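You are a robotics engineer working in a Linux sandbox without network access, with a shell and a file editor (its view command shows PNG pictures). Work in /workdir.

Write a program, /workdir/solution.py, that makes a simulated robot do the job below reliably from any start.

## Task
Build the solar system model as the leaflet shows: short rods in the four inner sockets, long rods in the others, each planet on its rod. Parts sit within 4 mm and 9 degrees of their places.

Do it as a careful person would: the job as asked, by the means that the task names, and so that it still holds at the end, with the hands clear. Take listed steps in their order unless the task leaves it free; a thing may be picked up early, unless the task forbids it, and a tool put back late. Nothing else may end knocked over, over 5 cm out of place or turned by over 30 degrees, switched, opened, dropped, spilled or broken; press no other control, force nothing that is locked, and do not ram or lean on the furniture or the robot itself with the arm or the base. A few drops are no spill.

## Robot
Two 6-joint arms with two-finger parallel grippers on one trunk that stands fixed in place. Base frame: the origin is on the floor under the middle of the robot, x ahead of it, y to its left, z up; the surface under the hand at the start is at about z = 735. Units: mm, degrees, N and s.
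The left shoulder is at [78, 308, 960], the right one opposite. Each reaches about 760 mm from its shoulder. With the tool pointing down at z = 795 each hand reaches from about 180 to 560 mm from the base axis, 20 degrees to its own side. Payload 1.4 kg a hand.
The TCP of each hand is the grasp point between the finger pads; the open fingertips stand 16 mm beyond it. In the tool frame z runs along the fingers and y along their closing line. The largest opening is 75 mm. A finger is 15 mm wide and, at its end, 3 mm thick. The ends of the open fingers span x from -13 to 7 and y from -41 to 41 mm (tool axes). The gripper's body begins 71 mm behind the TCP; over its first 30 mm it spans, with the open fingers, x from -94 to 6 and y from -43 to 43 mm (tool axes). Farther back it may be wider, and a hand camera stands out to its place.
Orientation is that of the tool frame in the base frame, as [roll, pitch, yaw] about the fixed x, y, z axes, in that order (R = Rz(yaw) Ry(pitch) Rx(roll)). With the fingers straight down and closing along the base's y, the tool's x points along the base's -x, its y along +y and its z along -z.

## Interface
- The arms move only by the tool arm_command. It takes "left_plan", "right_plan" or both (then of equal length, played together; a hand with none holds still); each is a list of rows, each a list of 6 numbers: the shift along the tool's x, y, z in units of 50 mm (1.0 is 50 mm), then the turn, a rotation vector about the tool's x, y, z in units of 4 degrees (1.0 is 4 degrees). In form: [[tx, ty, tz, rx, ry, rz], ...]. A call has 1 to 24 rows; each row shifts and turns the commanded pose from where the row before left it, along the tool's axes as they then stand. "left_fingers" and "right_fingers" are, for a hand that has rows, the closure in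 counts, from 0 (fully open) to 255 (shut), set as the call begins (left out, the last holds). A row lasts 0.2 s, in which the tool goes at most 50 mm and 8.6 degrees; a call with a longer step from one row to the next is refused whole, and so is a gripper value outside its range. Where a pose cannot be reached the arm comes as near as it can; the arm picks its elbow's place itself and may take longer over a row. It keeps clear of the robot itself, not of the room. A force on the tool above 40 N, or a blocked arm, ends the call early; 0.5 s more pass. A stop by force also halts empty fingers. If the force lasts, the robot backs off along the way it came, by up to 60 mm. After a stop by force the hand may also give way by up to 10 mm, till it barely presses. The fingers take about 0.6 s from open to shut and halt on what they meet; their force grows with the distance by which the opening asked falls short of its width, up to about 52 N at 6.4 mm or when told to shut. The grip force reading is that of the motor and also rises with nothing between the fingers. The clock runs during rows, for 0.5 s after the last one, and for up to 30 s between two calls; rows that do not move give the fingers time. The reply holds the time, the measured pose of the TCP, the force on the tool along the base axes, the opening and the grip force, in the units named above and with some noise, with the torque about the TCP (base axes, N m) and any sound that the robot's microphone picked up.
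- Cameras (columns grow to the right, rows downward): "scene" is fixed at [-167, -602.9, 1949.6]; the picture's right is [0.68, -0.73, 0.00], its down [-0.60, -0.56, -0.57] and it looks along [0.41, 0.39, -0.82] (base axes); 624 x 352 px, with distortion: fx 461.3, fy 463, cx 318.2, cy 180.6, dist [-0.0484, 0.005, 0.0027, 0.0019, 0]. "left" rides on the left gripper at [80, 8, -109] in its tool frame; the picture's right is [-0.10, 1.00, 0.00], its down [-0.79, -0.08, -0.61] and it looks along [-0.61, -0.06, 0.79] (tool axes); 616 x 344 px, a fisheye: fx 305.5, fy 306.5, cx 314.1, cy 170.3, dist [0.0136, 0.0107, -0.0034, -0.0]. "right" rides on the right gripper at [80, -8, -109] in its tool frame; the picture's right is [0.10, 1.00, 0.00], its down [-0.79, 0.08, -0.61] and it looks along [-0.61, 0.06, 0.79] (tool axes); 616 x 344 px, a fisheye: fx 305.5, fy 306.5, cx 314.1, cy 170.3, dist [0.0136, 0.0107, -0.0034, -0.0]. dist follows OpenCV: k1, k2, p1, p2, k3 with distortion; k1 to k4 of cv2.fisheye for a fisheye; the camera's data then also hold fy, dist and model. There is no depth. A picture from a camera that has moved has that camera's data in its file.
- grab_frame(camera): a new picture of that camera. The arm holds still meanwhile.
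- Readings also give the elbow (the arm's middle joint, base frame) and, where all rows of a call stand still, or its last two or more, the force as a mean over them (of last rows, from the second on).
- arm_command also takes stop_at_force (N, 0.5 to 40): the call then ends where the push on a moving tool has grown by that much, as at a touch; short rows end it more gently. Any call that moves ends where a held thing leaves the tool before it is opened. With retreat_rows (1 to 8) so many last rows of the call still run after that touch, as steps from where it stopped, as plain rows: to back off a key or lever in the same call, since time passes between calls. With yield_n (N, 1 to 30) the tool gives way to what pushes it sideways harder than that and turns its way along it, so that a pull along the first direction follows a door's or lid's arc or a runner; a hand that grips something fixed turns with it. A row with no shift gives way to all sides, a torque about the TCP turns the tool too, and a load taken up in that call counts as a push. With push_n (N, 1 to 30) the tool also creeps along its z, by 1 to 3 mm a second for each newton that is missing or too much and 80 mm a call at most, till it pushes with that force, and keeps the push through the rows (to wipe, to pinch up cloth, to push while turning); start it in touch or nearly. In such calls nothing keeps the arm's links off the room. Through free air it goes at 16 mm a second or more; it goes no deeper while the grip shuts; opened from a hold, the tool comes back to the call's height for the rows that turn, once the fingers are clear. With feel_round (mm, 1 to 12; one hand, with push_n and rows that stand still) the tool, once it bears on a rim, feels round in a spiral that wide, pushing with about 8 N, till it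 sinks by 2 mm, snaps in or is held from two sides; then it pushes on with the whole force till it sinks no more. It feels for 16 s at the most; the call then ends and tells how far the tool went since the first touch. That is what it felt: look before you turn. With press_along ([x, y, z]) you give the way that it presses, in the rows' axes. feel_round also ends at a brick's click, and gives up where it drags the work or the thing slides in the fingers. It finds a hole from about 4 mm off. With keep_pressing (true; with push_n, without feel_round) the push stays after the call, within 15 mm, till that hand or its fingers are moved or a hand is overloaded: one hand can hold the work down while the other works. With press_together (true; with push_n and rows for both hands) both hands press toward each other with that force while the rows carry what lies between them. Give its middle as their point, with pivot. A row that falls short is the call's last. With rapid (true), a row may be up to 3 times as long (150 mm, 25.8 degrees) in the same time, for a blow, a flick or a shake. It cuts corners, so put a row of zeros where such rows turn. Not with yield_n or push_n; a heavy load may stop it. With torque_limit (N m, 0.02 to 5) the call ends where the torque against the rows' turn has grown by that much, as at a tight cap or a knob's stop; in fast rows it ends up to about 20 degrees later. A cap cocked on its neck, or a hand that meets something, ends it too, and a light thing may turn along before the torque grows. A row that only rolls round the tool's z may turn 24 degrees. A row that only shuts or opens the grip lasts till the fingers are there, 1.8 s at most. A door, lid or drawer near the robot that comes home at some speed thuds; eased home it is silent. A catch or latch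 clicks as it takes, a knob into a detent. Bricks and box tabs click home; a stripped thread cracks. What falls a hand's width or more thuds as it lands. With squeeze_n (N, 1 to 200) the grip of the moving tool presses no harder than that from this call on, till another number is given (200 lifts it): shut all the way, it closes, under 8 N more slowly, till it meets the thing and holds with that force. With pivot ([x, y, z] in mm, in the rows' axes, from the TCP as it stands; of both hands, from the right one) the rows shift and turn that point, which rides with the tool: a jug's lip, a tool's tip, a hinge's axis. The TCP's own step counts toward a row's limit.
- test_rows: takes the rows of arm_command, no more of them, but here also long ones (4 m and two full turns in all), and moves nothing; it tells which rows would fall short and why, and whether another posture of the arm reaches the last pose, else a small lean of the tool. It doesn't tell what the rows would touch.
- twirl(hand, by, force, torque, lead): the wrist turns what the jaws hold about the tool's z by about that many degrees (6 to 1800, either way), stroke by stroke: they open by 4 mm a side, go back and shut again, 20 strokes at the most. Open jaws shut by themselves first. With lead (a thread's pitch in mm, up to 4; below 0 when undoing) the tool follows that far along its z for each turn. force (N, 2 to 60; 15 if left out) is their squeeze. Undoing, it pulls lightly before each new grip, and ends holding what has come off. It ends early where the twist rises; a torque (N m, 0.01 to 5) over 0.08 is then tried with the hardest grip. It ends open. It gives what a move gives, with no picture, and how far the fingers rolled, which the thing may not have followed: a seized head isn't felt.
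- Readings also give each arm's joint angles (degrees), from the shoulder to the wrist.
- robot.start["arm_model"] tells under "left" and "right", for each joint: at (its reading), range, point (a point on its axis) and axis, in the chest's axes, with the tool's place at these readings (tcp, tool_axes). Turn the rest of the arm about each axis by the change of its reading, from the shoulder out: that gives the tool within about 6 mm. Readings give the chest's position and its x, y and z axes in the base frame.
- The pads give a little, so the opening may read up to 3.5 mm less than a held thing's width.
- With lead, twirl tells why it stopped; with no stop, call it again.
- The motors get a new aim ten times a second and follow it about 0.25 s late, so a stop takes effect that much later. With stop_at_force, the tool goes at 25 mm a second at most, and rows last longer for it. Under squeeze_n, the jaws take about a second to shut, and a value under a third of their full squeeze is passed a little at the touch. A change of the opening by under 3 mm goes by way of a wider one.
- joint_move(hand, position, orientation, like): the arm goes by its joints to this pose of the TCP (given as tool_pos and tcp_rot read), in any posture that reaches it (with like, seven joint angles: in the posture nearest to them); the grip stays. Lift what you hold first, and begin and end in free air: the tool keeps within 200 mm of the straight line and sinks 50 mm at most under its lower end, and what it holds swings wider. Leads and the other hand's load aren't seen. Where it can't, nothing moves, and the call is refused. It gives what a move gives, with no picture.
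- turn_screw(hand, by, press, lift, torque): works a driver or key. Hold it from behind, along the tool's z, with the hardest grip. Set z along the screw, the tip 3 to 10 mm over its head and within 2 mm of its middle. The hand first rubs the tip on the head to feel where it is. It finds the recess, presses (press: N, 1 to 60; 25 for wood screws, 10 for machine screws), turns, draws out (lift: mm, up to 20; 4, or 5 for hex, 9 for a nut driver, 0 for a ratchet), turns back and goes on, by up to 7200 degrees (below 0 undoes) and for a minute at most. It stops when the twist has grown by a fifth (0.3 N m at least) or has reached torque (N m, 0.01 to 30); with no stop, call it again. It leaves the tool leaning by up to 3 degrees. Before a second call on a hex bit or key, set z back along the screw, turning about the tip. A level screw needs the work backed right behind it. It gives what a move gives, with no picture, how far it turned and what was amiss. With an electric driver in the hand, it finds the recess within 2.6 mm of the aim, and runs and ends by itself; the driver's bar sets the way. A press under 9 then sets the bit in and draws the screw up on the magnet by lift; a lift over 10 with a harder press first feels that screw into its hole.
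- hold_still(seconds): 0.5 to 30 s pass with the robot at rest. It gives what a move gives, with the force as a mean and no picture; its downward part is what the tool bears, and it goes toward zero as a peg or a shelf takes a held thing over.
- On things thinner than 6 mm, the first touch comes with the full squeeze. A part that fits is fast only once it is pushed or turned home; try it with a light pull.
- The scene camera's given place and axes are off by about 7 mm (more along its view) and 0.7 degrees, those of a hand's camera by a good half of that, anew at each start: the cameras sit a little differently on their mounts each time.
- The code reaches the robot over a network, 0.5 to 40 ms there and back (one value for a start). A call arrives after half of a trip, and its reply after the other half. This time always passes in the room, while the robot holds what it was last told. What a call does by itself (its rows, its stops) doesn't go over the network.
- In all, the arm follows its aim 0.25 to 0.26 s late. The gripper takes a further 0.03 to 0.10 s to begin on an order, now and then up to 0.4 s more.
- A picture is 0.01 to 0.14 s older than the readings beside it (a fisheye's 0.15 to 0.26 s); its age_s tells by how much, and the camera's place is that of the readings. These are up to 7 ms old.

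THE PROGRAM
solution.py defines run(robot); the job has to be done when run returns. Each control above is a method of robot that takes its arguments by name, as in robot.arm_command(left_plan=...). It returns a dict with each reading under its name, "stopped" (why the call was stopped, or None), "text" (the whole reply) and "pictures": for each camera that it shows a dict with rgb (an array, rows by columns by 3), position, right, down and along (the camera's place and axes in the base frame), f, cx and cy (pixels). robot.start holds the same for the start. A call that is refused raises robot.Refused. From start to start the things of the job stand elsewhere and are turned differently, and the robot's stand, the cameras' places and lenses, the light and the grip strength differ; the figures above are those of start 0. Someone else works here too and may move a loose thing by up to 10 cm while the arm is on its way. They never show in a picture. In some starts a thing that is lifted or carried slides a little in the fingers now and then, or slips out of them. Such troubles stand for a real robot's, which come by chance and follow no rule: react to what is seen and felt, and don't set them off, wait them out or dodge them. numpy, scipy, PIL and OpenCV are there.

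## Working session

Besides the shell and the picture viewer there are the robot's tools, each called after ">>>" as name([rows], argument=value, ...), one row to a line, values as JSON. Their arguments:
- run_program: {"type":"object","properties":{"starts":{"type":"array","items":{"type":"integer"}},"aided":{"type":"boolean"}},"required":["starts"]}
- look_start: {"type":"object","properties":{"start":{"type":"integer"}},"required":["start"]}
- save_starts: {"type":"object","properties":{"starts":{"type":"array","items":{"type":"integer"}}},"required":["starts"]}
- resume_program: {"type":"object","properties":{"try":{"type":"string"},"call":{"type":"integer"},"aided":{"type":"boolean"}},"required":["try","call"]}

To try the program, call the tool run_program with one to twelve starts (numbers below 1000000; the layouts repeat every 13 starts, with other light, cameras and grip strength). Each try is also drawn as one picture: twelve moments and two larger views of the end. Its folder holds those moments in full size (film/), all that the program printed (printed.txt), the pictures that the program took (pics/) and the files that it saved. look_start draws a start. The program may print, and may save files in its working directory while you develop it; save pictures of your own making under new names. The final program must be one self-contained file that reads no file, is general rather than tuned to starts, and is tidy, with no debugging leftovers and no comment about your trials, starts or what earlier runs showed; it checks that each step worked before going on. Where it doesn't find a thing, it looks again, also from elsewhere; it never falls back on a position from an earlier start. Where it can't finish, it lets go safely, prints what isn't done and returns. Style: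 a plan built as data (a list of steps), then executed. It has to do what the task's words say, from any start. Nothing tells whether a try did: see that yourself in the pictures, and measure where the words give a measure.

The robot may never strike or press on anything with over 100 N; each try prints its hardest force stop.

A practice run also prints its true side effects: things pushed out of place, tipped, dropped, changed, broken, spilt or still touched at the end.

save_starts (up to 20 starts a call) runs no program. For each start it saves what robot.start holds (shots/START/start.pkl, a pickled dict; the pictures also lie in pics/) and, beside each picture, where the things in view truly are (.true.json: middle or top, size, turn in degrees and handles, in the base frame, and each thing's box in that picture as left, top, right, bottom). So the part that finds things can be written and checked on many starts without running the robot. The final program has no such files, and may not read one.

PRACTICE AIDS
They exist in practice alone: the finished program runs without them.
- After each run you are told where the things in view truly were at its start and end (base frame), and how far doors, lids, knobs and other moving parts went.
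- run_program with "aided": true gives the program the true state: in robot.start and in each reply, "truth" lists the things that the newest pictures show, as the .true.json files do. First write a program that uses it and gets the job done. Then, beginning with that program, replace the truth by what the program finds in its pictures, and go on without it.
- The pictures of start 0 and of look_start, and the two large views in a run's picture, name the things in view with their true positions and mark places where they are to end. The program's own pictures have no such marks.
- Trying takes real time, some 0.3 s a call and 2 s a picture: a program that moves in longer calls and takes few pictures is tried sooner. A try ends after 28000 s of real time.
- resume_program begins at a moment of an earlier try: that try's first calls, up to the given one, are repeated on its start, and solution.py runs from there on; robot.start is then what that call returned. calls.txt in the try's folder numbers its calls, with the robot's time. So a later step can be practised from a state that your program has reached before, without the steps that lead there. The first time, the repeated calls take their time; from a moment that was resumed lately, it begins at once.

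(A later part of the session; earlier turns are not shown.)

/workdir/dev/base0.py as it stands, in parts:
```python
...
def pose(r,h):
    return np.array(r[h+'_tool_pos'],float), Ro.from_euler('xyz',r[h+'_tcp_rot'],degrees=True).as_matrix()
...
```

>>> run_program(starts=[0,5,7], aided=true)

```text
start 0: the program ran to its end; ended at 94 s after 132 calls; force stops 0; side effects: none; picture: runs/004_start0/film.png
truly, at the start (base frame, mm): solar system base middle [468.0, -73.0, 766.0], turned -87.0 degrees; short rod middle [363.0, 181.0, 773.0], turned -86.0 degrees; small grey planet middle [384.0, -384.0, 754.0], turned -58.0 degrees; short rod middle [367.0, 121.0, 773.0], turned -86.0 degrees; cream planet middle [481.0, -335.0, 766.0], turned -94.0 degrees; short rod middle [422.0, 185.0, 773.0], turned -86.0 degrees; blue and green planet middle [297.0, -435.0, 758.0], turned -39.0 degrees; short rod middle [427.0, 125.0, 773.0], turned -86.0 degrees; red planet middle [336.0, -354.0, 756.0], turned 4.0 degrees; long rod middle [482.0, 189.0, 790.0], turned -86.0 degrees; striped orange planet middle [598.0, -189.0, 760.0], turned -19.0 degrees; long rod middle [487.0, 130.0, 790.0], turned -86.0 degrees; ringed yellow planet middle [486.0, -444.0, 762.0], turned 90.0 degrees; long rod middle [542.0, 194.0, 790.0], turned -86.0 degrees; teal planet middle [282.0, -241.0, 753.0], turned 5.0 degrees; long rod middle [546.0, 134.0, 790.0], turned -86.0 degrees
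truly, at the end (base frame, mm): solar system base middle [468.0, -73.0, 766.0], turned -87.0 degrees; short rod middle [363.0, 181.0, 773.0], turned -86.0 degrees; small grey planet middle [384.0, -384.0, 754.0], turned -58.0 degrees; short rod middle [367.0, 121.0, 773.0], turned -86.0 degrees; cream planet middle [481.0, -335.0, 766.0], turned -94.0 degrees; short rod middle [422.0, 185.0, 773.0], turned -86.0 degrees; blue and green planet middle [297.0, -435.0, 758.0], turned -39.0 degrees; short rod middle [427.0, 125.0, 773.0], turned -86.0 degrees; red planet middle [336.0, -354.0, 756.0], turned 4.0 degrees; long rod middle [482.0, 189.0, 790.0], turned -86.0 degrees; striped orange planet middle [598.0, -189.0, 760.0], turned -19.0 degrees; long rod middle [487.0, 130.0, 790.0], turned -86.0 degrees; ringed yellow planet middle [486.0, -444.0, 762.0], turned 90.0 degrees; long rod middle [542.0, 194.0, 790.0], turned -86.0 degrees; teal planet middle [282.0, -241.0, 753.0], turned 5.0 degrees; long rod middle [546.0, 134.0, 790.0], turned -86.0 degrees
]
68.8 left [334.2  -6.9 914.5] err [ 2.5 -0.5  1.6] [-1.4 -0.7  0.5] [-3.9, 6.0, -2.3] 74.9 None []
[446.  -8. 938.] 0.6149202819622559 -65.99684095450262 left hand would fall short: row 5, 6, 7 (row 5: joint 4 at its end (1 is at the shoulder); short by 13.0 mm and 5.0 degrees; no clear posture reaches the last pose from here; it does with the tool turned by [-5.0, -14.0, 0.0] degrees about the base axes)
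70.2 left [346.4 -11.9 894.8] err [-0.8  2.  -5.2] [ 0.7  1.  -0.3] [0.5, -0.1, -0.5] 74.9 None []
73.4 left [479.5  82.  878.9] err [-0.4  0.4  2.8] [ 0.2 -0.8  0.5] [-5.0, 0.9, -0.9] 74.9 None []
74.3 left [483.5  82.  878.9] err [-0.4 -0.3  3.6] [ 0.1 -0.8  0.4] [-4.4, 2.0, -0.3] 74.9 None []
75.3 left [483.5  86.  878.9] err [0.7 0.1 3.4] [ 0.2 -0.8  0.2] [-3.0, 0.9, -0.5] 74.9 None []
76.2 left [483.5  78.  878.9] err [0.7 4.6 3.8] [ 0.2 -0.8  0. ] [-4.6, 3.3, -0.9] 74.9 None []
77.8 left [458.2  69.4 877.5] err [ 0.6  1.4 -3.9] [ 0.3  0.8 -0.3] [4.3, -1.7, 1.5] 74.9 None []
[478. -39. 938.] -4.443606106243846 -49.166045965749305 left hand would fall short: row 4, 5, 6 (row 4: joint 4 at its end (1 is at the shoulder); short by 19.0 mm and 5.0 degrees; no clear posture reaches the last pose from here; it does with the tool turned by [-6.0, -29.0, -1.0] degrees about the base axes)
79.3 left [408.  -12.1 900.5] err [ 1.2 -0.7  6.3] [-1.  -0.5 -0.4] [-4.9, 5.7, -2.1] 74.9 None []
[455. -42. 930.] 6.350241120515253 -53.884585432196296 left hand would fall short: row 2, 3 (row 2: joint 4 at its end (1 is at the shoulder); short by 20.0 mm and 5.0 degrees; no clear posture reaches the last pose from here; it does with the tool turned by [-4.0, -14.0, 1.0] degrees about the base axes)
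82.3 left [375.7 -62.5 876.7] err [-0.3  1.4 -4.5] [ 0.3  0.8 -0.6] [3.8, -4.6, 0.0] 74.9 None []
83.7 left [367.2 -39.8 879.8] err [-1.3 -0.3 -3.9] [0.8 0.3 0.3] [1.8, -4.6, 0.0] 74.9 None []
84.6 left [371.2 -39.8 879.8] err [-2.7  1.6 -4. ] [0.9 0.4 0.3] [0.5, -0.6, -0.1] 74.9 None []
85.6 left [371.2 -35.8 879.8] err [-1.2  0.  -5. ] [0.8 0.3 0.3] [3.7, -3.7, 0.2] 74.9 None []
86.5 left [371.2 -43.8 879.8] err [-0.9  4.5 -2.5] [ 0.6 -0.1  0.1] [-3.4, 4.9, -1.2] 74.9 None []
88.7 left [ 293.3 -103.5  891.7] err [-0.1  1.1  3.8] [-0.7  0.3 -0.4] [-2.2, 5.3, -1.9] 74.9 None []
90.2 left [397.  -49.5 886.7] err [-1.4  0.9  3. ] [ 0.1 -0.2  0.2] [-3.3, 4.6, -1.0] 74.9 None []
94.2 left [ 300.  420. 1000.] err [ 0.5 -1.2 -2.4] [ 0.2 -0.7  0.2] [-4.8, -2.7, -3.5] 74.9 None []

start 5: the program ran to its end; ended at 90 s after 130 calls; force stops 0; side effects: none; picture: runs/004_start5/film.png
truly, at the start (base frame, mm): solar system base middle [374.0, -17.0, 766.0], turned -91.0 degrees; short rod middle [301.0, 242.0, 773.0], turned -91.0 degrees; small grey planet middle [282.0, -437.0, 746.0], turned 73.0 degrees; short rod middle [301.0, 182.0, 773.0], turned -91.0 degrees; cream planet middle [415.0, -252.0, 758.0], turned -170.0 degrees; short rod middle [361.0, 242.0, 773.0], turned -91.0 degrees; blue and green planet middle [251.0, -348.0, 758.0], turned -19.0 degrees; short rod middle [361.0, 182.0, 773.0], turned -91.0 degrees; red planet middle [230.0, -257.0, 748.0], turned 143.0 degrees; long rod middle [421.0, 241.0, 790.0], turned -91.0 degrees; striped orange planet middle [509.0, -277.0, 776.0], turned -90.0 degrees; long rod middle [421.0, 181.0, 790.0], turned -91.0 degrees; ringed yellow planet middle [494.0, -445.0, 754.0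], turned 169.0 degrees; long rod middle [481.0, 240.0, 790.0], turned -91.0 degrees; teal planet middle [337.0, -258.0, 761.0], turned 6.0 degrees; long rod middle [481.0, 180.0, 790.0], turned -91.0 degrees
truly, at the end (base frame, mm): solar system base middle [374.0, -17.0, 766.0], turned -91.0 degrees; short rod middle [301.0, 242.0, 773.0], turned -91.0 degrees; small grey planet middle [282.0, -437.0, 746.0], turned 73.0 degrees; short rod middle [301.0, 182.0, 773.0], turned -91.0 degrees; cream planet middle [415.0, -252.0, 758.0], turned -170.0 degrees; short rod middle [361.0, 242.0, 773.0], turned -91.0 degrees; blue and green planet middle [251.0, -348.0, 758.0], turned -19.0 degrees; short rod middle [361.0, 182.0, 773.0], turned -91.0 degrees; red planet middle [230.0, -257.0, 748.0], turned 143.0 degrees; long rod middle [421.0, 241.0, 790.0], turned -91.0 degrees; striped orange planet middle [509.0, -277.0, 776.0], turned -90.0 degrees; long rod middle [421.0, 181.0, 790.0], turned -91.0 degrees; ringed yellow planet middle [494.0, -445.0, 754.0], turned 169.0 degrees; long rod middle [481.0, 240.0, 790.0], turned -91.0 degrees; teal planet middle [337.0, -258.0, 761.0], turned 6.0 degrees; long rod middle [481.0, 180.0, 790.0], turned -91.0 degrees
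1 -1.2] [0.6 0.1 0.2] [-1.7, 0.0, -0.5] 75.0 None []
56.2 left [350.9 160.2 894.1] err [-2.3  0.2 -1. ] [0.5 0.1 0.3] [-4.4, 0.7, -1.6] 75.0 None []
57.2 left [350.9 152.2 894.1] err [-3.3  2.9 -0.1] [0.3 0.2 0.2] [-3.0, 1.5, -0.8] 75.0 None []
[388.  -6. 923.] -0.6487081311639802 -74.1997397503687 left hand would fall short: row 6 (row 6: joint 4 at its end (1 is at the shoulder); short by 6.0 mm and 1.0 degrees; no clear posture reaches the last pose from here; it does with the tool turned by [6.0, -14.0, 0.0] degrees about the base axes)
60.5 left [346.4 -28.7 886. ] err [2.8 1.8 6.1] [-0.2 -0.7 -0. ] [-3.1, 3.6, -0.8] 75.0 None []
62.7 left [322.5  46.5 914.4] err [-0.4 -1.1 -2. ] [-0.   0.7  0.7] [4.2, -1.9, 1.3] 75.0 None []
64.4 left [366.1  96.7 890.5] err [-0.4 -0.1 -0. ] [0.5 0.3 0.4] [1.4, -1.7, -0.4] 75.0 None []
65.8 left [351.9  25.7 885.1] err [-3.5  5.1  0.7] [0.  0.8 0. ] [-1.8, 3.2, 0.2] 75.0 None []
66.8 left [355.9  25.7 885.1] err [-3.2  2.4  1. ] [-0.2  0.5  0.2] [-1.0, 1.7, -0.2] 75.0 None []
67.8 left [355.9  29.7 885.1] err [-2.1 -1.2  1.1] [-0.2  0.5  0.2] [0.6, -0.3, -0.6] 75.0 None []
68.8 left [355.9  21.7 885.1] err [-1.7  3.5  1.1] [-0.3  0.3  0.2] [-2.9, 3.5, -0.4] 75.0 None []
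[314. -20. 937.] -5.183812838089559 -24.10556251582196 left hand would fall short: row 5 (row 5: joint 4 at its end (1 is at the shoulder); short by 4.0 mm and 1.0 degrees; no clear posture reaches the last pose from here; it does with the tool turned by [-12.0, 8.0, 1.0] degrees about the base axes)
71.3 left [298.6 -12.4 889.3] err [1.  2.9 1.4] [ 0.1 -0.4  0.1] [-2.3, 3.4, -1.1] 75.0 None []
72.7 left [267.5 -18.9 902.4] err [-0.3 -1.2 -1.7] [0.  0.8 0.5] [1.9, -3.6, 0.7] 75.0 None []
74.7 left [345.1  43.2 882.5] err [-2.9  0.9  2.7] [ 0.  -0.5  0.3] [-4.2, 2.6, -0.1] 75.0 None []
77.7 left [264.8 -34.4 886.3] err [-0.6 -0.3 -3.8] [ 0.1  0.5 -0. ] [1.0, -1.1, -0.3] 75.0 None []
78.7 left [268.8 -34.4 886.3] err [-2.8  0.2 -3.8] [0.2 0.5 0.2] [-0.2, 0.0, -1.4] 75.0 None []
79.7 left [268.8 -30.4 886.3] err [-2.1 -3.1 -3.7] [0.2 0.5 0.1] [1.6, -3.2, 0.2] 75.0 None []
80.7 left [268.8 -38.4 886.3] err [-1.8  1.1  0.7] [-0.2  0.2 -0.1] [-1.8, 4.0, -1.9] 75.0 None []
84.3 left [325.  109.8 929.9] err [ 1.1 -2.5 -2.6] [ 0.1 -0.   0.2] [1.8, -2.5, 0.1] 75.0 None []
86.5 left [264.7  33.8 883.4] err [0.2 0.7 1.3] [0.  0.4 0.3] [1.9, -0.9, 0.3] 75.0 None []
89.9 left [ 300.  420. 1000.] err [-2.7 -3.1 -1.3] [-0.3 -0.4 -0. ] [-4.1, -2.9, -2.5] 75.0 None []

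start 7: the program ran to its end; ended at 82 s after 131 calls; force stops 0; side effects: none; picture: runs/004_start7/film.png
truly, at the start (base frame, mm): solar system base middle [411.0, 51.0, 766.0], turned -91.0 degrees; short rod middle [319.0, 359.0, 773.0], turned -96.0 degrees; small grey planet middle [278.0, -353.0, 746.0], turned -32.0 degrees; short rod middle [313.0, 299.0, 773.0], turned -96.0 degrees; cream planet middle [560.0, -236.0, 750.0], turned -106.0 degrees; short rod middle [378.0, 353.0, 773.0], turned -96.0 degrees; blue and green planet middle [219.0, -297.0, 750.0], turned -176.0 degrees; short rod middle [372.0, 293.0, 773.0], turned -96.0 degrees; red planet middle [259.0, -175.0, 756.0], turned -55.0 degrees; long rod middle [438.0, 347.0, 790.0], turned -96.0 degrees; striped orange planet middle [472.0, -156.0, 768.0], turned 47.0 degrees; long rod middle [432.0, 287.0, 790.0], turned -96.0 degrees; ringed yellow planet middle [433.0, -263.0, 770.0], turned -90.0 degrees; long rod middle [498.0, 341.0, 790.0], turned -96.0 degrees; teal planet middle [338.0, -152.0, 761.0], turned -169.0 degrees; long rod middle [492.0, 281.0, 790.0], turned -96.0 degrees
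truly, at the end (base frame, mm): solar system base middle [411.0, 51.0, 766.0], turned -91.0 degrees; small grey planet middle [278.0, -353.0, 746.0], turned -32.0 degrees; short rod middle [313.0, 299.0, 773.0], turned -96.0 degrees; cream planet middle [560.0, -236.0, 750.0], turned -106.0 degrees; short rod middle [378.0, 353.0, 773.0], turned -96.0 degrees; blue and green planet middle [219.0, -297.0, 750.0], turned -177.0 degrees; short rod middle [372.0, 293.0, 773.0], turned -96.0 degrees; red planet middle [259.0, -175.0, 756.0], turned -55.0 degrees; long rod middle [438.0, 347.0, 790.0], turned -96.0 degrees; striped orange planet middle [472.0, -156.0, 768.0], turned 47.0 degrees; long rod middle [432.0, 287.0, 790.0], turned -96.0 degrees; ringed yellow planet middle [433.0, -263.0, 770.0], turned -90.0 degrees; long rod middle [498.0, 341.0, 790.0], turned -96.0 degrees; teal planet middle [338.0, -152.0, 761.0], turned -169.0 degrees; long rod middle [492.0, 281.0, 790.0], turned -96.0 degrees; dark blue planet middle [509.0, -263.0, 768.0], turned -90.0 degrees
1] 74.9 None []
52.6 left [403.4 129.  876.9] err [-0.2 -3.2  2.8] [-0.5 -0.5 -0.1] [0.3, -0.1, 0.1] 74.9 None []
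53.6 left [403.4 121.  876.9] err [0.4 1.4 2.5] [-0.5 -0.4  0. ] [-2.8, 2.8, -1.9] 74.9 None []
54.9 left [345.4  66.7 882.5] err [0.1 0.4 4. ] [-0.5 -0.3 -0.4] [-3.5, 3.6, -1.0] 74.9 None []
56.6 left [411.4  58.3 878.5] err [-2.5 -2.2  3.1] [-0.8 -0.2  0.1] [-5.9, 3.6, -1.4] 74.9 None []
58.8 left [358.5 217.6 885.7] err [ 0.8  0.1 -1.8] [0.6 0.7 0. ] [3.9, -0.9, -0.2] 74.9 None []
60.8 left [360.7  90.1 926.9] err [-1.   0.6  2. ] [-0.8 -0.3 -0.3] [-4.0, 3.5, -1.2] 74.9 None []
61.7 left [364.7  90.1 926.9] err [-1.3 -1.   1.3] [-0.8 -0.3 -0.3] [-3.0, 2.4, -1.0] 74.9 None []
62.6 left [364.7  94.1 926.9] err [-0.6 -3.6  1.6] [-0.6 -0.2 -0.2] [-1.8, -0.1, -0.9] 74.9 None []
63.6 left [364.7  86.1 926.9] err [0.3 0.7 1.9] [-0.7 -0.1 -0.2] [-3.5, 2.7, -0.6] 74.9 None []
65.1 left [420.1  74.9 931.2] err [ 4.2 -3.5  0.9] [-2.1 -2.1  0.2] [-5.6, 4.9, -2.6] 74.9 None []
[420.  94. 917.] -9.728544196582039 -34.45867978940737 left hand would fall short: row 1, 3, 6 (row 1: joint 4 at its end (1 is at the shoulder); short by 3.0 mm and 6.0 degrees; no clear posture reaches the last pose from here; it does with the tool turned by [2.0, -15.0, -2.0] degrees about the base axes)
66.5 left [341.6  84.6 910.3] err [ 2.7  3.3 -1.9] [ 0.7  0.4 -0. ] [3.7, -2.4, -0.2] 74.9 None []
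67.8 left [334.2 163.7 876.8] err [ 0.9  0.5 -0.5] [ 0.3  0.2 -0. ] [4.7, -2.2, 0.0] 74.9 None []
[385.  51. 933.] -7.4058926258687015 -24.980699439359974 left hand would fall short: row 7 (row 7: joint 4 at its end (1 is at the shoulder); short by 11.0 mm and 3.0 degrees; no clear posture reaches the last pose from here; it does with the tool turned by [3.0, -15.0, -1.0] degrees about the base axes)
71.2 left [249.4  20.5 888.7] err [-2.6  1.3  0.5] [-0.7  0.4 -0.3] [-0.7, 2.3, -0.3] 74.9 None []
72.1 left [253.4  20.5 888.7] err [-3.4  0.3  0.6] [-0.7  0.4 -0.2] [-0.7, 2.6, -1.3] 74.9 None []
73.0 left [253.4  24.5 888.7] err [-2.4 -2.8  0.9] [-0.6  0.3 -0.2] [-0.1, -1.3, -0.1] 74.9 None []
74.0 left [253.4  16.5 888.7] err [-2.   1.7  1.1] [-0.6  0.3 -0.3] [-0.9, 3.2, -0.8] 74.9 None []
77.5 left [390.6 131.7 895.5] err [-1.1 -1.9  2.2] [-0.2 -0.3  0.1] [-4.1, 0.8, -1.0] 74.9 None []
79.3 left [360.7 142.5 921.1] err [-0.8 -2.  -2.2] [-0.1  0.6 -0.8] [3.3, -2.4, 1.0] 74.9 None []
81.9 left [ 300.  420. 1000.] err [ 0.5 -4.2 -0.4] [-0.3 -0.3 -0.4] [-2.3, -0.8, -3.6] 74.9 None []
```

```bash
cd /workdir; cat > src/a_geometry.py <<'E'
"""Builds the solar system model: rods into the sockets of the base, then each planet on its rod."""
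import itertools
import math

import cv2
import numpy as np
from scipy import ndimage

UP = np.array([0.0, 0.0, 1.0])


# ---------------------------------------------------------------- geometry

def unit(v):
    v = np.asarray(v, float)
    return v / np.maximum(np.linalg.norm(v, axis=-1, keepdims=True), 1e-12)


def norm(v):
    return float(np.linalg.norm(v))


def rot(v):
    """Rotation matrix of a rotation vector."""
    return cv2.Rodrigues(np.asarray(v, float))[0]


def rotvec(R):
    v = 0.5 * np.array([R[2, 1] - R[1, 2], R[0, 2] - R[2, 0], R[1, 0] - R[0, 1]])
    s, c = norm(v), 0.5 * (np.trace(R) - 1)
    if s > 1e-3 or c > 0:
        return v * (math.atan2(s, c) / s if s > 1e-12 else 1.0)
    return cv2.Rodrigues(R)[0].ravel()


def turn(axis, degrees):
    return rot(np.asarray(axis, float) * math.radians(degrees))


def angle(a, b):
    return math.degrees(math.acos(np.clip(unit(a) @ unit(b), -1, 1)))


def swing(a, b):
    """The smallest rotation that takes direction a to direction b."""
    return turn(unit(np.cross(a, b)), angle(a, b))


def across(a):
    """Two unit vectors that are square to a and to each other."""
    u = unit(np.cross(a, UP if abs(unit(a)[2]) < 0.9 else [1.0, 0.0, 0.0]))
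    return u, np.cross(unit(a), u)


def frame(R, p):
    T = np.eye(4)
    T[:3, :3], T[:3, 3] = R, p
    return T


def inv(T):
    return frame(T[:3, :3].T, -T[:3, :3].T @ T[:3, 3])


def carry(T, points):
    return np.asarray(points, float) @ T[:3, :3].T + T[:3, 3]


def shifted(T, d):
    return frame(T[:3, :3], T[:3, 3] + d)


def nudged(T, d):
    """T shifted by d[:3] and turned about its own origin by d[3:], both in the outer axes."""
    return frame(rot(d[3:]) @ T[:3, :3], T[:3, 3] + d[:3])


def gap(A, B):
    """The nudge that takes pose B to pose A."""
    return np.concatenate([A[:3, 3] - B[:3, 3], rotvec(A[:3, :3] @ B[:3, :3].T)])


def from_euler(angles):
    return turn(UP, angles[2]) @ turn([0, 1, 0], angles[1]) @ turn([1, 0, 0], angles[0])


def aimed(yaw, pitch, roll=0.0):
    """Tool axes: fingers down, leaned forward by pitch towards the heading yaw, rolled about the fingers."""
    return turn(UP, yaw) @ turn([0, 1, 0], -pitch) @ np.diag([-1.0, 1.0, -1.0]) @ turn(UP, roll)


class Picture:
    """A camera picture with its lens; points and rays are in the camera's axes."""

    def __init__(self, data):
        self.rgb = np.asarray(data["rgb"], np.float32)
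        self.size = np.array(self.rgb.shape[1::-1])
        self.focal = np.array([data["f"], data.get("fy", data["f"])], float)
        self.middle = np.array([data["cx"], data["cy"]], float)
        self.dist = np.asarray(data.get("dist", np.zeros(5)), float)
        self.fisheye = data.get("model") == "fisheye"
        u, _, vt = np.linalg.svd(np.column_stack([data["right"], data["down"], data["along"]]))
        self.given = frame(u @ vt, data["position"])
        self.pose = self.given

    def _bend(self, theta):
        k, t = self.dist, theta * theta
        return theta * (1 + t * (k[0] + t * (k[1] + t * (k[2] + t * k[3]))))

    def _distort(self, xy):
        k1, k2, p1, p2, k3 = self.dist[:5]
        x, y = xy[..., 0], xy[..., 1]
        r2 = np.minimum(x * x + y * y, 2.0)
        radial = 1 + r2 * (k1 + r2 * (k2 + r2 * k3))
        return np.stack([x * radial + 2 * p1 * x * y + p2 * (r2 + 2 * x * x),
                         y * radial + p1 * (r2 + 2 * y * y) + 2 * p2 * x * y], -1)

    def pixels(self, points):
        P = np.asarray(points, float)
        if self.fisheye:
            r = np.maximum(np.hypot(P[..., 0], P[..., 1]), 1e-9)
            xy = P[..., :2] * (self._bend(np.minimum(np.arctan2(r, P[..., 2]), 1.6)) / r)[..., None]
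        else:
            xy = self._distort(P[..., :2] / np.maximum(P[..., 2:], 1e-3))
        return xy * self.focal + self.middle

    def rays(self, pixels):
        seen = (np.asarray(pixels, float) - self.middle) / self.focal
        if self.fisheye:
            r = np.maximum(np.linalg.norm(seen, axis=-1), 1e-9)
            theta = r.copy()
            for _ in range(8):
                theta = theta + 0.9 * (r - self._bend(theta))
            return np.concatenate([seen * (np.sin(theta) / r)[..., None], np.cos(theta)[..., None]], -1)
        xy = seen.copy()
        for _ in range(8):
            xy = xy + seen - self._distort(xy)
        return unit(np.concatenate([xy, np.ones_like(xy[..., :1])], -1))

    def project(self, points):
        """Pixels of points of the room."""
        return self.pixels(carry(inv(self.pose), points))

    def on_plane(self, pixels, z):
        """Where the rays of these pixels meet the level plane at height z."""
        d = self.rays(pixels) @ self.pose[:3, :3].T
        return self.pose[:3, 3] + d * ((z - self.pose[2, 3]) / np.minimum(d[..., 2:], -1e-3))

    def inside(self, pixels, margin=0):
        return np.all((pixels >= margin) & (pixels <= self.size - 1 - margin), axis=-1)

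    def sample(self, pixels, image=None):
        image = self.rgb if image is None else image
        p = np.asarray(pixels, np.float32)
        grid = p.reshape(p.shape[0], -1, 2)
        out = cv2.remap(image, grid, None, cv2.INTER_LINEAR, borderMode=cv2.BORDER_REPLICATE)
        return out.reshape(p.shape[:-1] + image.shape[2:])
E
cat > dev/m1.py <<'E'
import sys; sys.path.insert(0,'/workdir/src')
from a_geometry import *
import pickle
L=pickle.load(open('runs/004_start0/log.pkl','rb'))
ims=[]
for e in L['log']:
    if e['tag']: continue
    p=Picture(e['pic'])
    g=np.mgrid[-170:170:1.,-170:170:1.]
    P=np.stack([468-g[0],-73-g[1],g[0]*0+765],-1)
    im=p.sample(p.project(P))*p.inside(p.project(P))[...,None]
    ims.append(np.clip(im[...,::-1]*1.4,0,255).astype('uint8'))
cv2.imwrite('v/a.png',np.vstack([np.hstack(ims[i:i+4]) for i in (0,4,14)]))
E
python3 dev/m1.py
```

```text
(no output)
```

View /workdir/v/a.png

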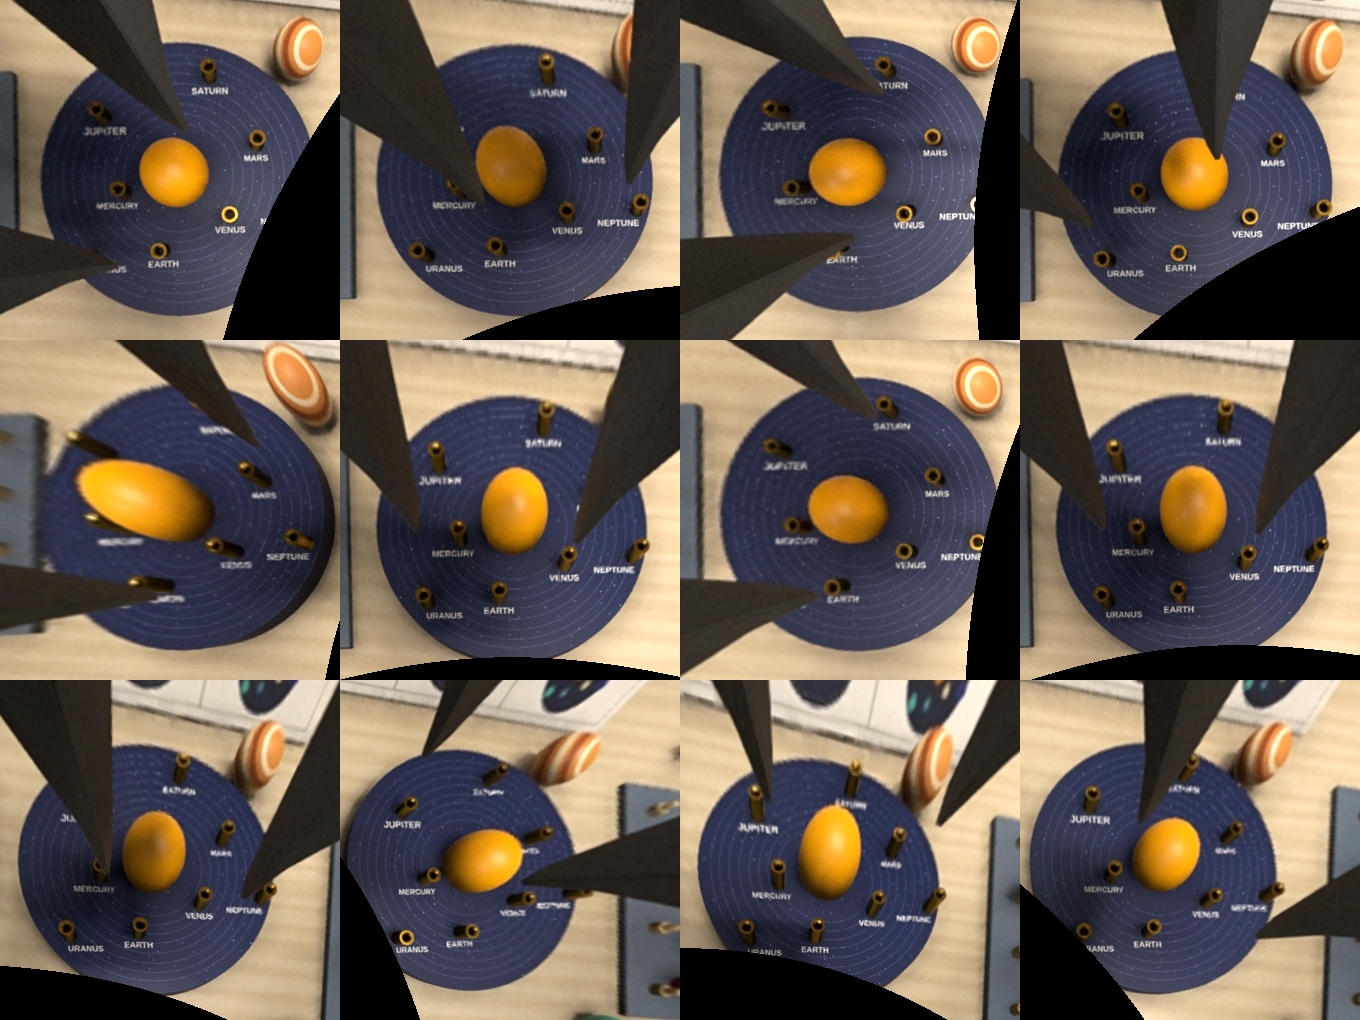

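```bash
cd /workdir; cat > src/b_edges.py <<'E'


# ---------------------------------------------------------------- outlines and edges

class Outline:
    """Points on the visible outline of a thing, each with its tangent and its outward direction."""

    def __init__(self, points, tangents, outward, part=0):
        self.points = np.asarray(points, float).reshape(-1, 3)
        self.tangents = np.broadcast_to(tangents, self.points.shape)
        self.outward = np.broadcast_to(outward, self.points.shape)
        self.part = np.broadcast_to(part, len(self.points))

    def __len__(self):
        return len(self.points)

    def __getitem__(self, keep):
        return Outline(self.points[keep], self.tangents[keep], self.outward[keep], self.part[keep])

    def flipped(self):
        return Outline(self.points, self.tangents, -self.outward, self.part)


def joined(outlines):
    return Outline(*(np.concatenate([getattr(o, name) for o in outlines])
                     for name in ("points", "tangents", "outward", "part")))


def circle(middle, axis, radius, count, part=0):
    u, v = across(axis)
    a = (np.arange(count) + 0.5)[:, None] * (2 * np.pi / count)
    out = np.cos(a) * u + np.sin(a) * v
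    return Outline(middle + radius * out, np.cross(unit(axis), out), out, part)


def segment(a, b, outward, count, part=0):
    a, b = np.asarray(a, float), np.asarray(b, float)
    s = (np.arange(count) + 0.5)[:, None] / count
    return Outline(a + s * (b - a), unit(b - a), unit(outward), part)


def ball_outline(eye, middle, radius, count, part=0):
    sight = np.asarray(eye) - middle
    k = min(radius / norm(sight), 0.99)
    return circle(middle + unit(sight) * radius * k, sight, radius * math.sqrt(1 - k * k), count, part)


def post_outline(eye, foot, top, radius, round_count, side_count, part=0):
    """The outline of a cylinder, as its foot's arc, its two sides and its top's arc."""
    foot, top = np.asarray(foot, float), np.asarray(top, float)
    axis = unit(top - foot)
    sight = eye - foot
    flat = sight - axis * (sight @ axis)
    k = min(radius / max(norm(flat), 1e-6), 1.0)
    arcs = []
    for end, way in ((foot, -axis), (top, axis)):
        ring = circle(end, axis, radius, round_count, part)
        near = ring.outward @ unit(flat) > k
        arcs.append(ring[~near if (eye - end) @ way > 0 else near])
    sides = []
    for sign in (1, -1):
        out = k * unit(flat) + sign * math.sqrt(1 - k * k) * np.cross(axis, unit(flat))
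        sides.append(segment(foot + radius * out, top + radius * out, out, side_count if k < 1 else 0, part))
    return arcs[0], joined(sides), arcs[1]


def hidden(eye, points, solids):
    """Which points lie behind one of the solids, each a capsule (end, end, radius)."""
    mask = np.zeros(len(points), bool)
    length = np.linalg.norm(points - eye, axis=1)
    d = (points - eye) / length[:, None]
    for a, b, radius in solids:
        e, w = b - a, a - eye
        de, dw = d @ e, d @ w
        s = np.clip((de * dw - e @ w) / np.maximum(e @ e - de * de, 1e-6), 0, 1)
        t = np.clip(dw + s * de, 0, length)
        mask |= np.linalg.norm(w + s[:, None] * e - t[:, None] * d, axis=1) < radius
    return mask


def find_edges(picture, to_camera, outline, reach, likeness=None, blocked=None):
    """Looks along the normal of each outline point for the edge in the picture.

    likeness is an image that is 1 inside the outline and 0 outside. Returns the outline points that
    found an edge, the edges' pixels, their normals, and how many points were in view.
    """
    P = carry(to_camera, outline.points)
    R = to_camera[:3, :3]
    at = picture.pixels(P)
    along = unit(picture.pixels(P + 0.2 * outline.tangents @ R.T) - at)
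    normal = np.stack([-along[:, 1], along[:, 0]], 1)
    side = np.sum(normal * (picture.pixels(P + 0.2 * outline.outward @ R.T) - at), 1)
    normal *= np.where(side < 0, -1, 1)[:, None]
    keep = picture.inside(at, 3) & (P[:, 2] > 5)
    if blocked is not None and len(at):
        keep &= picture.sample(at, blocked) < 0.5
    outline, at, along, normal = outline[keep], at[keep], along[keep], normal[keep]
    if not len(at):
        return outline, at, normal, 0
    s = np.arange(-reach - 3, reach + 3.01, 0.5)
    line = at[:, None] + s[None, :, None] * normal[:, None]
    colours = sum(picture.sample(line + k * along[:, None]) for k in (-0.8, 0, 0.8)) / 3
    slope = np.linalg.norm(ndimage.gaussian_filter1d(colours, 1.4, axis=1, order=1), axis=2) * 2
    score = slope / (slope + 6.0)
    if likeness is not None:
        like = ndimage.uniform_filter1d(picture.sample(line, likeness), 3, axis=1)
        score = score * np.clip(np.roll(like, 5, 1) - np.roll(like, -5, 1), 0, 1)
    peak = (slope >= np.roll(slope, 1, 1)) & (slope > np.roll(slope, -1, 1)) & (np.abs(s) <= reach)
    score = score * peak * picture.inside(line, 2)
    if blocked is not None:
        score = score * (picture.sample(line, blocked) < 0.5)
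    best = np.argmax(score * np.exp(-0.5 * (s / (1.2 * reach)) ** 2), 1).clip(1, len(s) - 2)
    n = np.arange(len(at))
    a, b, c = slope[n, best - 1], slope[n, best], slope[n, best + 1]
    offset = s[best] + 0.25 * (c - a) / np.maximum(2 * b - a - c, 1e-6)
    good = score[n, best] > 0.15
    return outline[good], (at + offset[:, None] * normal)[good], normal[good], len(at)


def pixel_slopes(picture, P, normals):
    """How far each point's image moves along its normal as the point moves in the camera's axes."""
    at = picture.pixels(P)
    return np.stack([np.sum((picture.pixels(P + 0.05 * e) - at) * normals, 1) / 0.05 for e in np.eye(3)], 1)


class Fit:
    """A pose in the camera's axes, what the edges tell about it, and how well they agree."""

    def __init__(self, pose, information, hits, seen, parts):
        self.pose, self.information, self.hits, self.seen, self.parts = pose, information, hits, seen, parts
        self.share = hits / max(seen, 1)


def fit_pose(picture, guess, spread, outline_of, reaches, likeness=None, blocked=None, start=None):
    """Fits a thing's pose in the camera's axes to the edges in a picture.

    spread is the covariance of the guess (as a nudge), outline_of gives the thing's outline for an
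    eye in the thing's own axes, and reaches are the search distances of the rounds, in pixels.
    """
    pose = guess if start is None else start
    prior = np.linalg.inv(spread)
    fit = Fit(pose, np.zeros((6, 6)), 0, 0, np.zeros(0, int))
    for reach in reaches:
        found, pixels, normals, seen = find_edges(picture, pose, outline_of(inv(pose)[:3, 3]), reach,
                                                  likeness, blocked)
        if len(found) < 4:
            return Fit(pose, np.zeros((6, 6)), 0, seen, np.zeros(0, int))
        width = max(0.35, reach / 4)
        for scale in (2 * width, width, width, width):
            P = carry(pose, found.points)
            miss = np.sum((pixels - picture.pixels(P)) * normals, 1)
            slopes = pixel_slopes(picture, P, normals)
            J = np.hstack([slopes, np.cross(P - pose[:3, 3], slopes)])
            w = (1 + (miss / (2 * scale)) ** 2) ** -2 / (2 * scale) ** 2
            information = J.T @ (J * w[:, None])
            pose = nudged(pose, np.linalg.solve(information + prior, J.T @ (w * miss) + prior @ gap(guess, pose)))
        close = np.abs(miss) < 1.0
        fit = Fit(pose, information, int(close.sum()), seen, found.part[close])
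    return fit


def chroma(rgb):
    """Colour without its brightness."""
    logs = np.log(np.asarray(rgb, np.float32) + 6.0)
    return np.stack([logs[..., 0] - logs[..., 2], logs[..., 1] - 0.5 * (logs[..., 0] + logs[..., 2])], -1)
E
cat > dev/lib.py <<'E'
import glob,pickle,sys,os
_g=globals()
for f in sorted(glob.glob('/workdir/src/[a-y]_*.py')):
    exec(compile(open(f).read(),f,'exec'),_g)
np.set_printoptions(precision=2,suppress=True,linewidth=170)
def load(p): return pickle.load(open(p,'rb'))
def show(pic,pts,s=2,gain=1.3,cols=((0,255,0),(0,0,255),(255,0,255),(255,255,0))):
    im=cv2.resize(np.clip(pic.rgb[...,::-1]*gain,0,255).astype('uint8'),None,fx=s,fy=s,interpolation=cv2.INTER_CUBIC)
    for P,c in zip(pts,cols):
        for p in np.asarray(P).reshape(-1,2):
            if np.all(np.abs(p)<5000): cv2.circle(im,tuple(int(round(v)) for v in ((p+0.5)*s-0.5)*16),16,c,-1,cv2.LINE_AA,4)
    return im
def grid(ims,cols,out='/workdir/v/a.png'):
    ims=list(ims)
    while len(ims)%cols: ims.append(ims[0]*0)
    cv2.imwrite(out,np.vstack([np.hstack(ims[i:i+cols]) for i in range(0,len(ims),cols)]))
E
cat > dev/m2.py <<'E'
from lib import *
from scipy.optimize import least_squares
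S=np.array([[-16,56],[-41,-55],[-78,16],[32,-83],[62,79],[104,-34],[-84,93],[-34,-129]],float)@turn(UP,3)[:2,:2]
par=np.concatenate([S.ravel(),[14,30,8,32,30,140]])
def outline(eye,par):
    S=par[:16].reshape(8,2); top,st,sr,sunr,sunz,R=par[16:]
    os_=[circle([0,0,top],UP,R,200,8),ball_outline(eye,np.array([0,0,sunz]),sunr,60,9).flipped()]
    for i,s in enumerate(S):
        os_+= [o.flipped() for o in post_outline(eye,[*s,top],[*s,st],sr,24,5,i)]
    return joined(os_)
def vis(eye,par):
    o=outline(eye,par); top,st,sr,sunr,sunz,R=par[16:]
    c=np.array([0,0,sunz])
    k=~(hidden(eye,o.points,[(c,c,sunr+2)])&(o.part!=9))&(o.points[:,2]>=top-0.01)
    return o,k
def blue(p):
    c=chroma(cv2.GaussianBlur(p.rgb,(0,0),0.7))[...,0]
    ref=np.percentile(c,8)
    return np.clip(1.5-(c-ref)/0.25,0,1).astype('float32')
def fingers(p):
    g=cv2.GaussianBlur(p.rgb,(0,0),1.5); c=chroma(g)
    return g.max(2)
data=[]
for st in (0,5,7):
    L=load(f'runs/004_start{st}/log.pkl')
    b=[t for t in L['start']['truth'] if 'base' in t['name']][0]
    B=frame(turn(UP,b['yaw']+90),[*b['centre'][:2],735])
    for h in('left','right'):
        es=[e for e in L['log'] if e['hand']==h]
        mx=np.max([e['pic']['rgb'].max(2) for e in es],0)
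        blocked=cv2.dilate(cv2.morphologyEx((cv2.GaussianBlur(mx,(0,0),1)<105).astype('uint8'),cv2.MORPH_OPEN,np.ones((3,3))),np.ones((9,9))).astype('float32')
        for e in es:
            p=Picture(e['pic']); like=blue(p)
            G=inv(p.given)@B
            best=None
            def of(eye):
                o,k=vis(eye,par); return o[k]
            # shift by sun
            c=chroma(p.rgb)[...,0]; m=(c>1.5)&(p.rgb[...,0]>70)
            n,lab,stt,cen=cv2.connectedComponentsWithStats(m.astype('uint8')); j=1+np.argmax(stt[1:,4])
            G0=frame(swing(carry(G,[0,0,32]),p.rays(cen[j])),[0,0,0])@G
            f=fit_pose(p,G0,np.diag([15,15,15,.07,.07,.07])**2,of,[24,16,12,8,6,4,3,2],like,blocked)
            data.append(dict(st=st,h=h,e=e,p=p,like=like,blocked=blocked,T=f.pose,B=B,share=f.share))
print(np.array([d['share'] for d in data]))
for it in range(5):
    obs=[]
    for d in data:
        def of(eye):
            o,k=vis(eye,par); return o[k]
        f=fit_pose(d['p'],d['T'],np.diag([15,15,15,.07,.07,.07])**2,of,[6,4,3,2],d['like'],d['blocked']); d['T']=f.pose; d['share']=f.share; d['fit']=f
    H=np.zeros((22,22)); g=np.zeros(22); res=[]
    for d in data:
        if d['share']<0.3: continue
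        p=d['p'];T=d['T'];eye=inv(T)[:3,3]
        o,k=vis(eye,par); o2=Outline(o.points,o.tangents,o.outward,np.arange(len(o)))[k]
        found,px,nr,seen=find_edges(p,T,o2,5 if it<2 else 2.5,d['like'],d['blocked'])
        P=carry(T,found.points); miss=np.sum((px-p.pixels(P))*nr,1); sl=pixel_slopes(p,P,nr)
        J=np.hstack([sl,np.cross(P-T[:3,3],sl)]); K=[]
        ok=True
        for j in range(22):
            q=par.copy(); q[j]+=1e-4; o3=outline(eye,q)
            if len(o3)!=len(o): ok=False;break
            K.append(np.sum(sl*(((o3.points-o.points)[found.part]/1e-4)@T[:3,:3].T),1))
        if not ok: continue
        K=np.array(K).T; w=1/(1+(miss/(2 if it<2 else .6))**2)**2
        A=np.linalg.inv(J.T@(J*w[:,None])); C=K.T@(J*w[:,None])
        H+=K.T@(K*w[:,None])-C@A@C.T; g+=K.T@(w*miss)-C@A@(J.T@(w*miss)); res+=list(miss)
    H+=np.eye(22)*1e-2; H[21,21]+=1e9
    a=np.zeros(22); a[19]=a[20]=1; H+=1e6*np.outer(a,a); g+=1e6*a*(62-a@par)
    a=np.zeros(22); a[:16]=(par[:16].reshape(8,2)@[[0,1],[-1,0]]).ravel(); H+=np.outer(a,a)
    par+=np.linalg.solve(H,g); print(par[16:],np.median(np.abs(res)),np.mean([d['share'] for d in data]))
S=par[:16].reshape(8,2); print(S, np.hypot(*S.T), np.degrees(np.arctan2(S[:,1],S[:,0])))
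print(np.array([d['share'] for d in data]))
pickle.dump([dict(st=d['st'],h=d['h'],read=d['e']['read'],tag=d['e']['tag'],given=d['p'].given,T=d['T'],B=d['B'],share=d['share'],info=d['fit'].information) for d in data],open('dev/poses.pkl','wb'))
ims=[]
for d in data[::23]:
    o,k=vis(inv(d['T'])[:3,3],par); found,px,nr,seen=find_edges(d['p'],d['T'],o[k],2,d['like'],d['blocked'])
    ims.append(show(d['p'],[px],1.5))
grid(ims,2)
E
time PYTHONPATH=dev python3 dev/m2.py
```

```text
Traceback (most recent call last):
  File "/workdir/dev/m2.py", line 1, in <module>
    from lib import *
  File "/workdir/dev/lib.py", line 4, in <module>
    exec(compile(open(f).read(),f,'exec'),_g)
    ~~~~^^^^^^^^^^^^^^^^^^^^^^^^^^^^^^^^^^^^^
  File "/workdir/src/a_geometry.py", line 5, in <module>
    import cv2
ModuleNotFoundError: No module named 'cv2'

real	0m0.045s
user	0m0.034s
sys	0m0.009s
```

View /workdir/v/a.png

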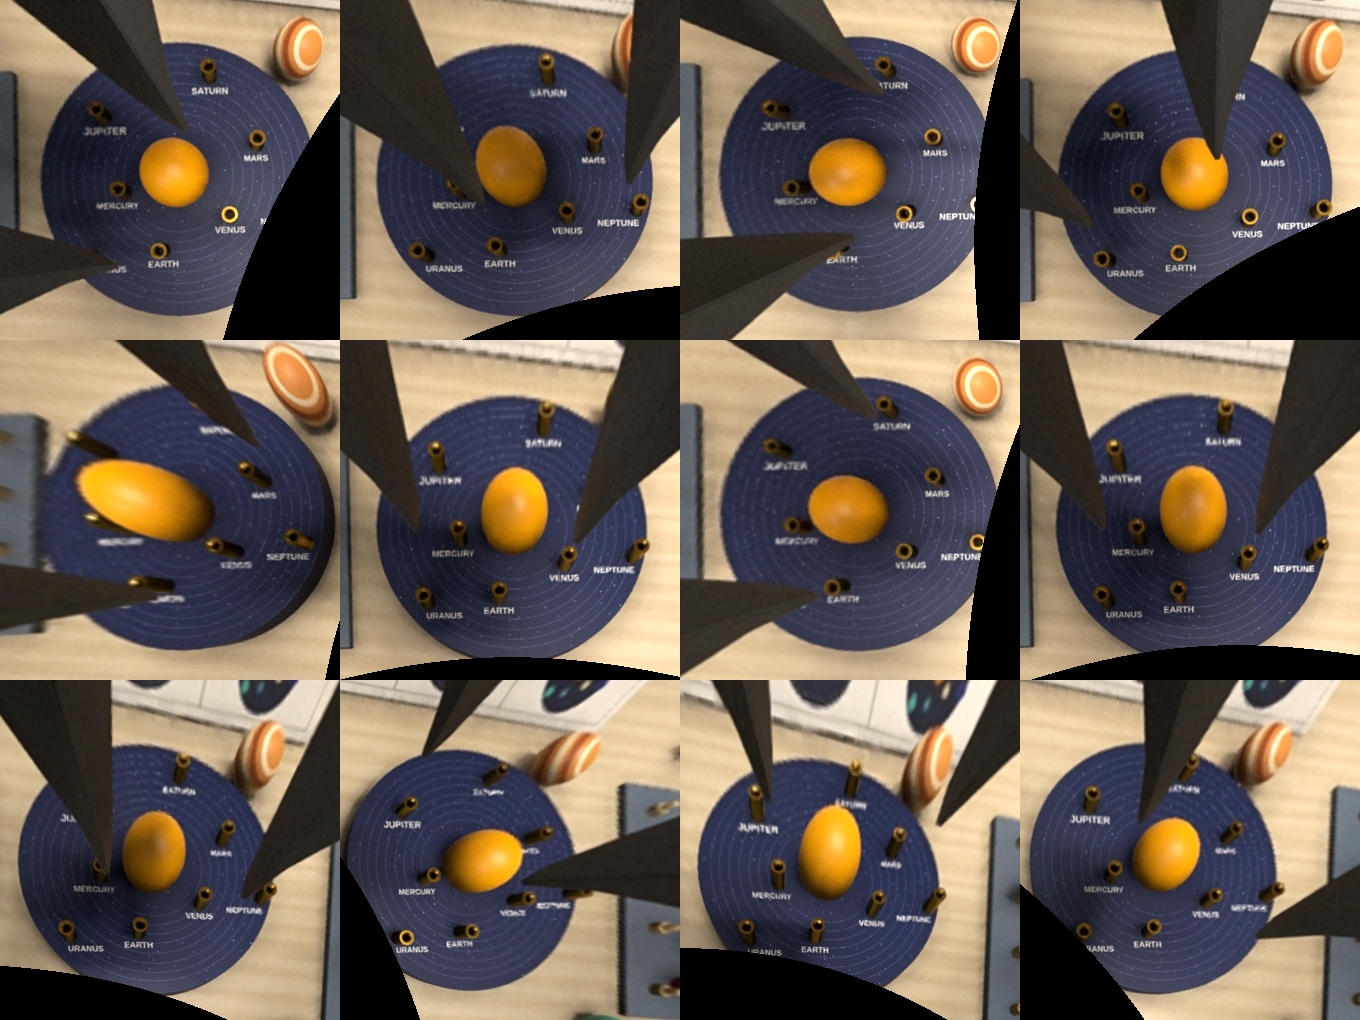

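```bash
cd /workdir; time python3 dev/m2.py
```

```text
[0.49 0.54 0.47 0.61 0.58 0.59 0.59 0.51 0.58 0.49 0.63 0.67 0.63 0.65 0.56 0.61 0.5  0.53 0.55 0.62 0.57 0.51 0.54 0.58 0.55 0.68 0.49 0.52 0.5  0.5  0.53 0.5  0.65
 0.5  0.51 0.49 0.51 0.57 0.6  0.55 0.52 0.51 0.53 0.51 0.58 0.61 0.61 0.59 0.54 0.59 0.6  0.57 0.6  0.56 0.67 0.57 0.52 0.54 0.56 0.55 0.55 0.5  0.67 0.52 0.5  0.49
 0.5  0.57 0.53 0.52 0.58 0.67 0.44 0.44 0.46 0.48 0.56 0.66 0.61 0.63 0.63 0.61 0.62 0.48 0.47 0.53 0.57 0.55 0.57 0.56 0.62 0.6  0.57 0.54 0.59 0.55 0.57 0.55 0.56
 0.66 0.6  0.53 0.65 0.67 0.68 0.65 0.73 0.62 0.48 0.5  0.5  0.51 0.51 0.62 0.68 0.58 0.62 0.49 0.48 0.46 0.47 0.47 0.57 0.57 0.66 0.6  0.58 0.61 0.58 0.52 0.47 0.48
 0.57 0.61 0.58 0.59 0.57 0.55]
[ 16.35  32.29   7.44  31.93  30.07 140.  ] 0.4596060067415173 0.5644913401100285
[ 17.16  33.31   7.23  31.99  30.01 140.  ] 0.3036990091204671 0.729371072200933
[ 17.25  33.49   7.22  32.02  29.98 140.  ] 0.18922744691371934 0.8521904924302959
[ 17.28  33.57   7.23  32.03  29.97 140.  ] 0.1764497905969779 0.8681362587723158
[ 17.28  33.61   7.23  32.04  29.96 140.  ] 0.17163128405809147 0.8701231154290471
[[ -11.84   54.88]
 [ -43.03  -50.43]
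 [ -73.77   19.18]
 [  28.68  -81.6 ]
 [  66.16   71.67]
 [ 101.64  -38.4 ]
 [ -75.     91.65]
 [ -38.46 -121.57]] [ 56.14  66.29  76.23  86.49  97.54 108.65 118.43 127.51] [ 102.18 -130.47  165.42  -70.64   47.29  -20.7   129.3  -107.56]
[0.85 0.87 0.77 0.87 0.87 0.87 0.88 0.87 0.86 0.81 0.85 0.89 0.87 0.88 0.85 0.9  0.85 0.84 0.85 0.86 0.87 0.82 0.85 0.98 0.92 0.95 0.88 0.88 0.89 0.88 0.88 0.84 0.93
 0.85 0.84 0.85 0.86 0.93 0.96 0.93 0.79 0.77 0.77 0.8  0.89 0.97 0.93 0.9  0.91 0.85 0.85 0.84 0.86 0.9  0.96 0.89 0.87 0.87 0.89 0.88 0.85 0.87 0.95 0.85 0.85 0.85
 0.86 0.87 0.88 0.9  0.94 0.94 0.82 0.82 0.83 0.83 0.93 0.91 0.97 0.95 0.94 0.93 0.94 0.93 0.81 0.88 0.83 0.85 0.87 0.86 0.88 0.95 0.85 0.85 0.84 0.84 0.85 0.86 0.85
 0.94 0.91 0.85 0.92 0.92 0.89 0.91 0.92 0.88 0.83 0.79 0.79 0.79 0.8  0.83 0.88 0.84 0.93 0.78 0.81 0.8  0.81 0.81 0.95 0.86 0.87 0.86 0.86 0.86 0.87 0.86 0.81 0.77
 0.89 0.88 0.89 0.88 0.79 0.85]
real	2m21.661s
user	2m20.641s
sys	0m1.071s
```

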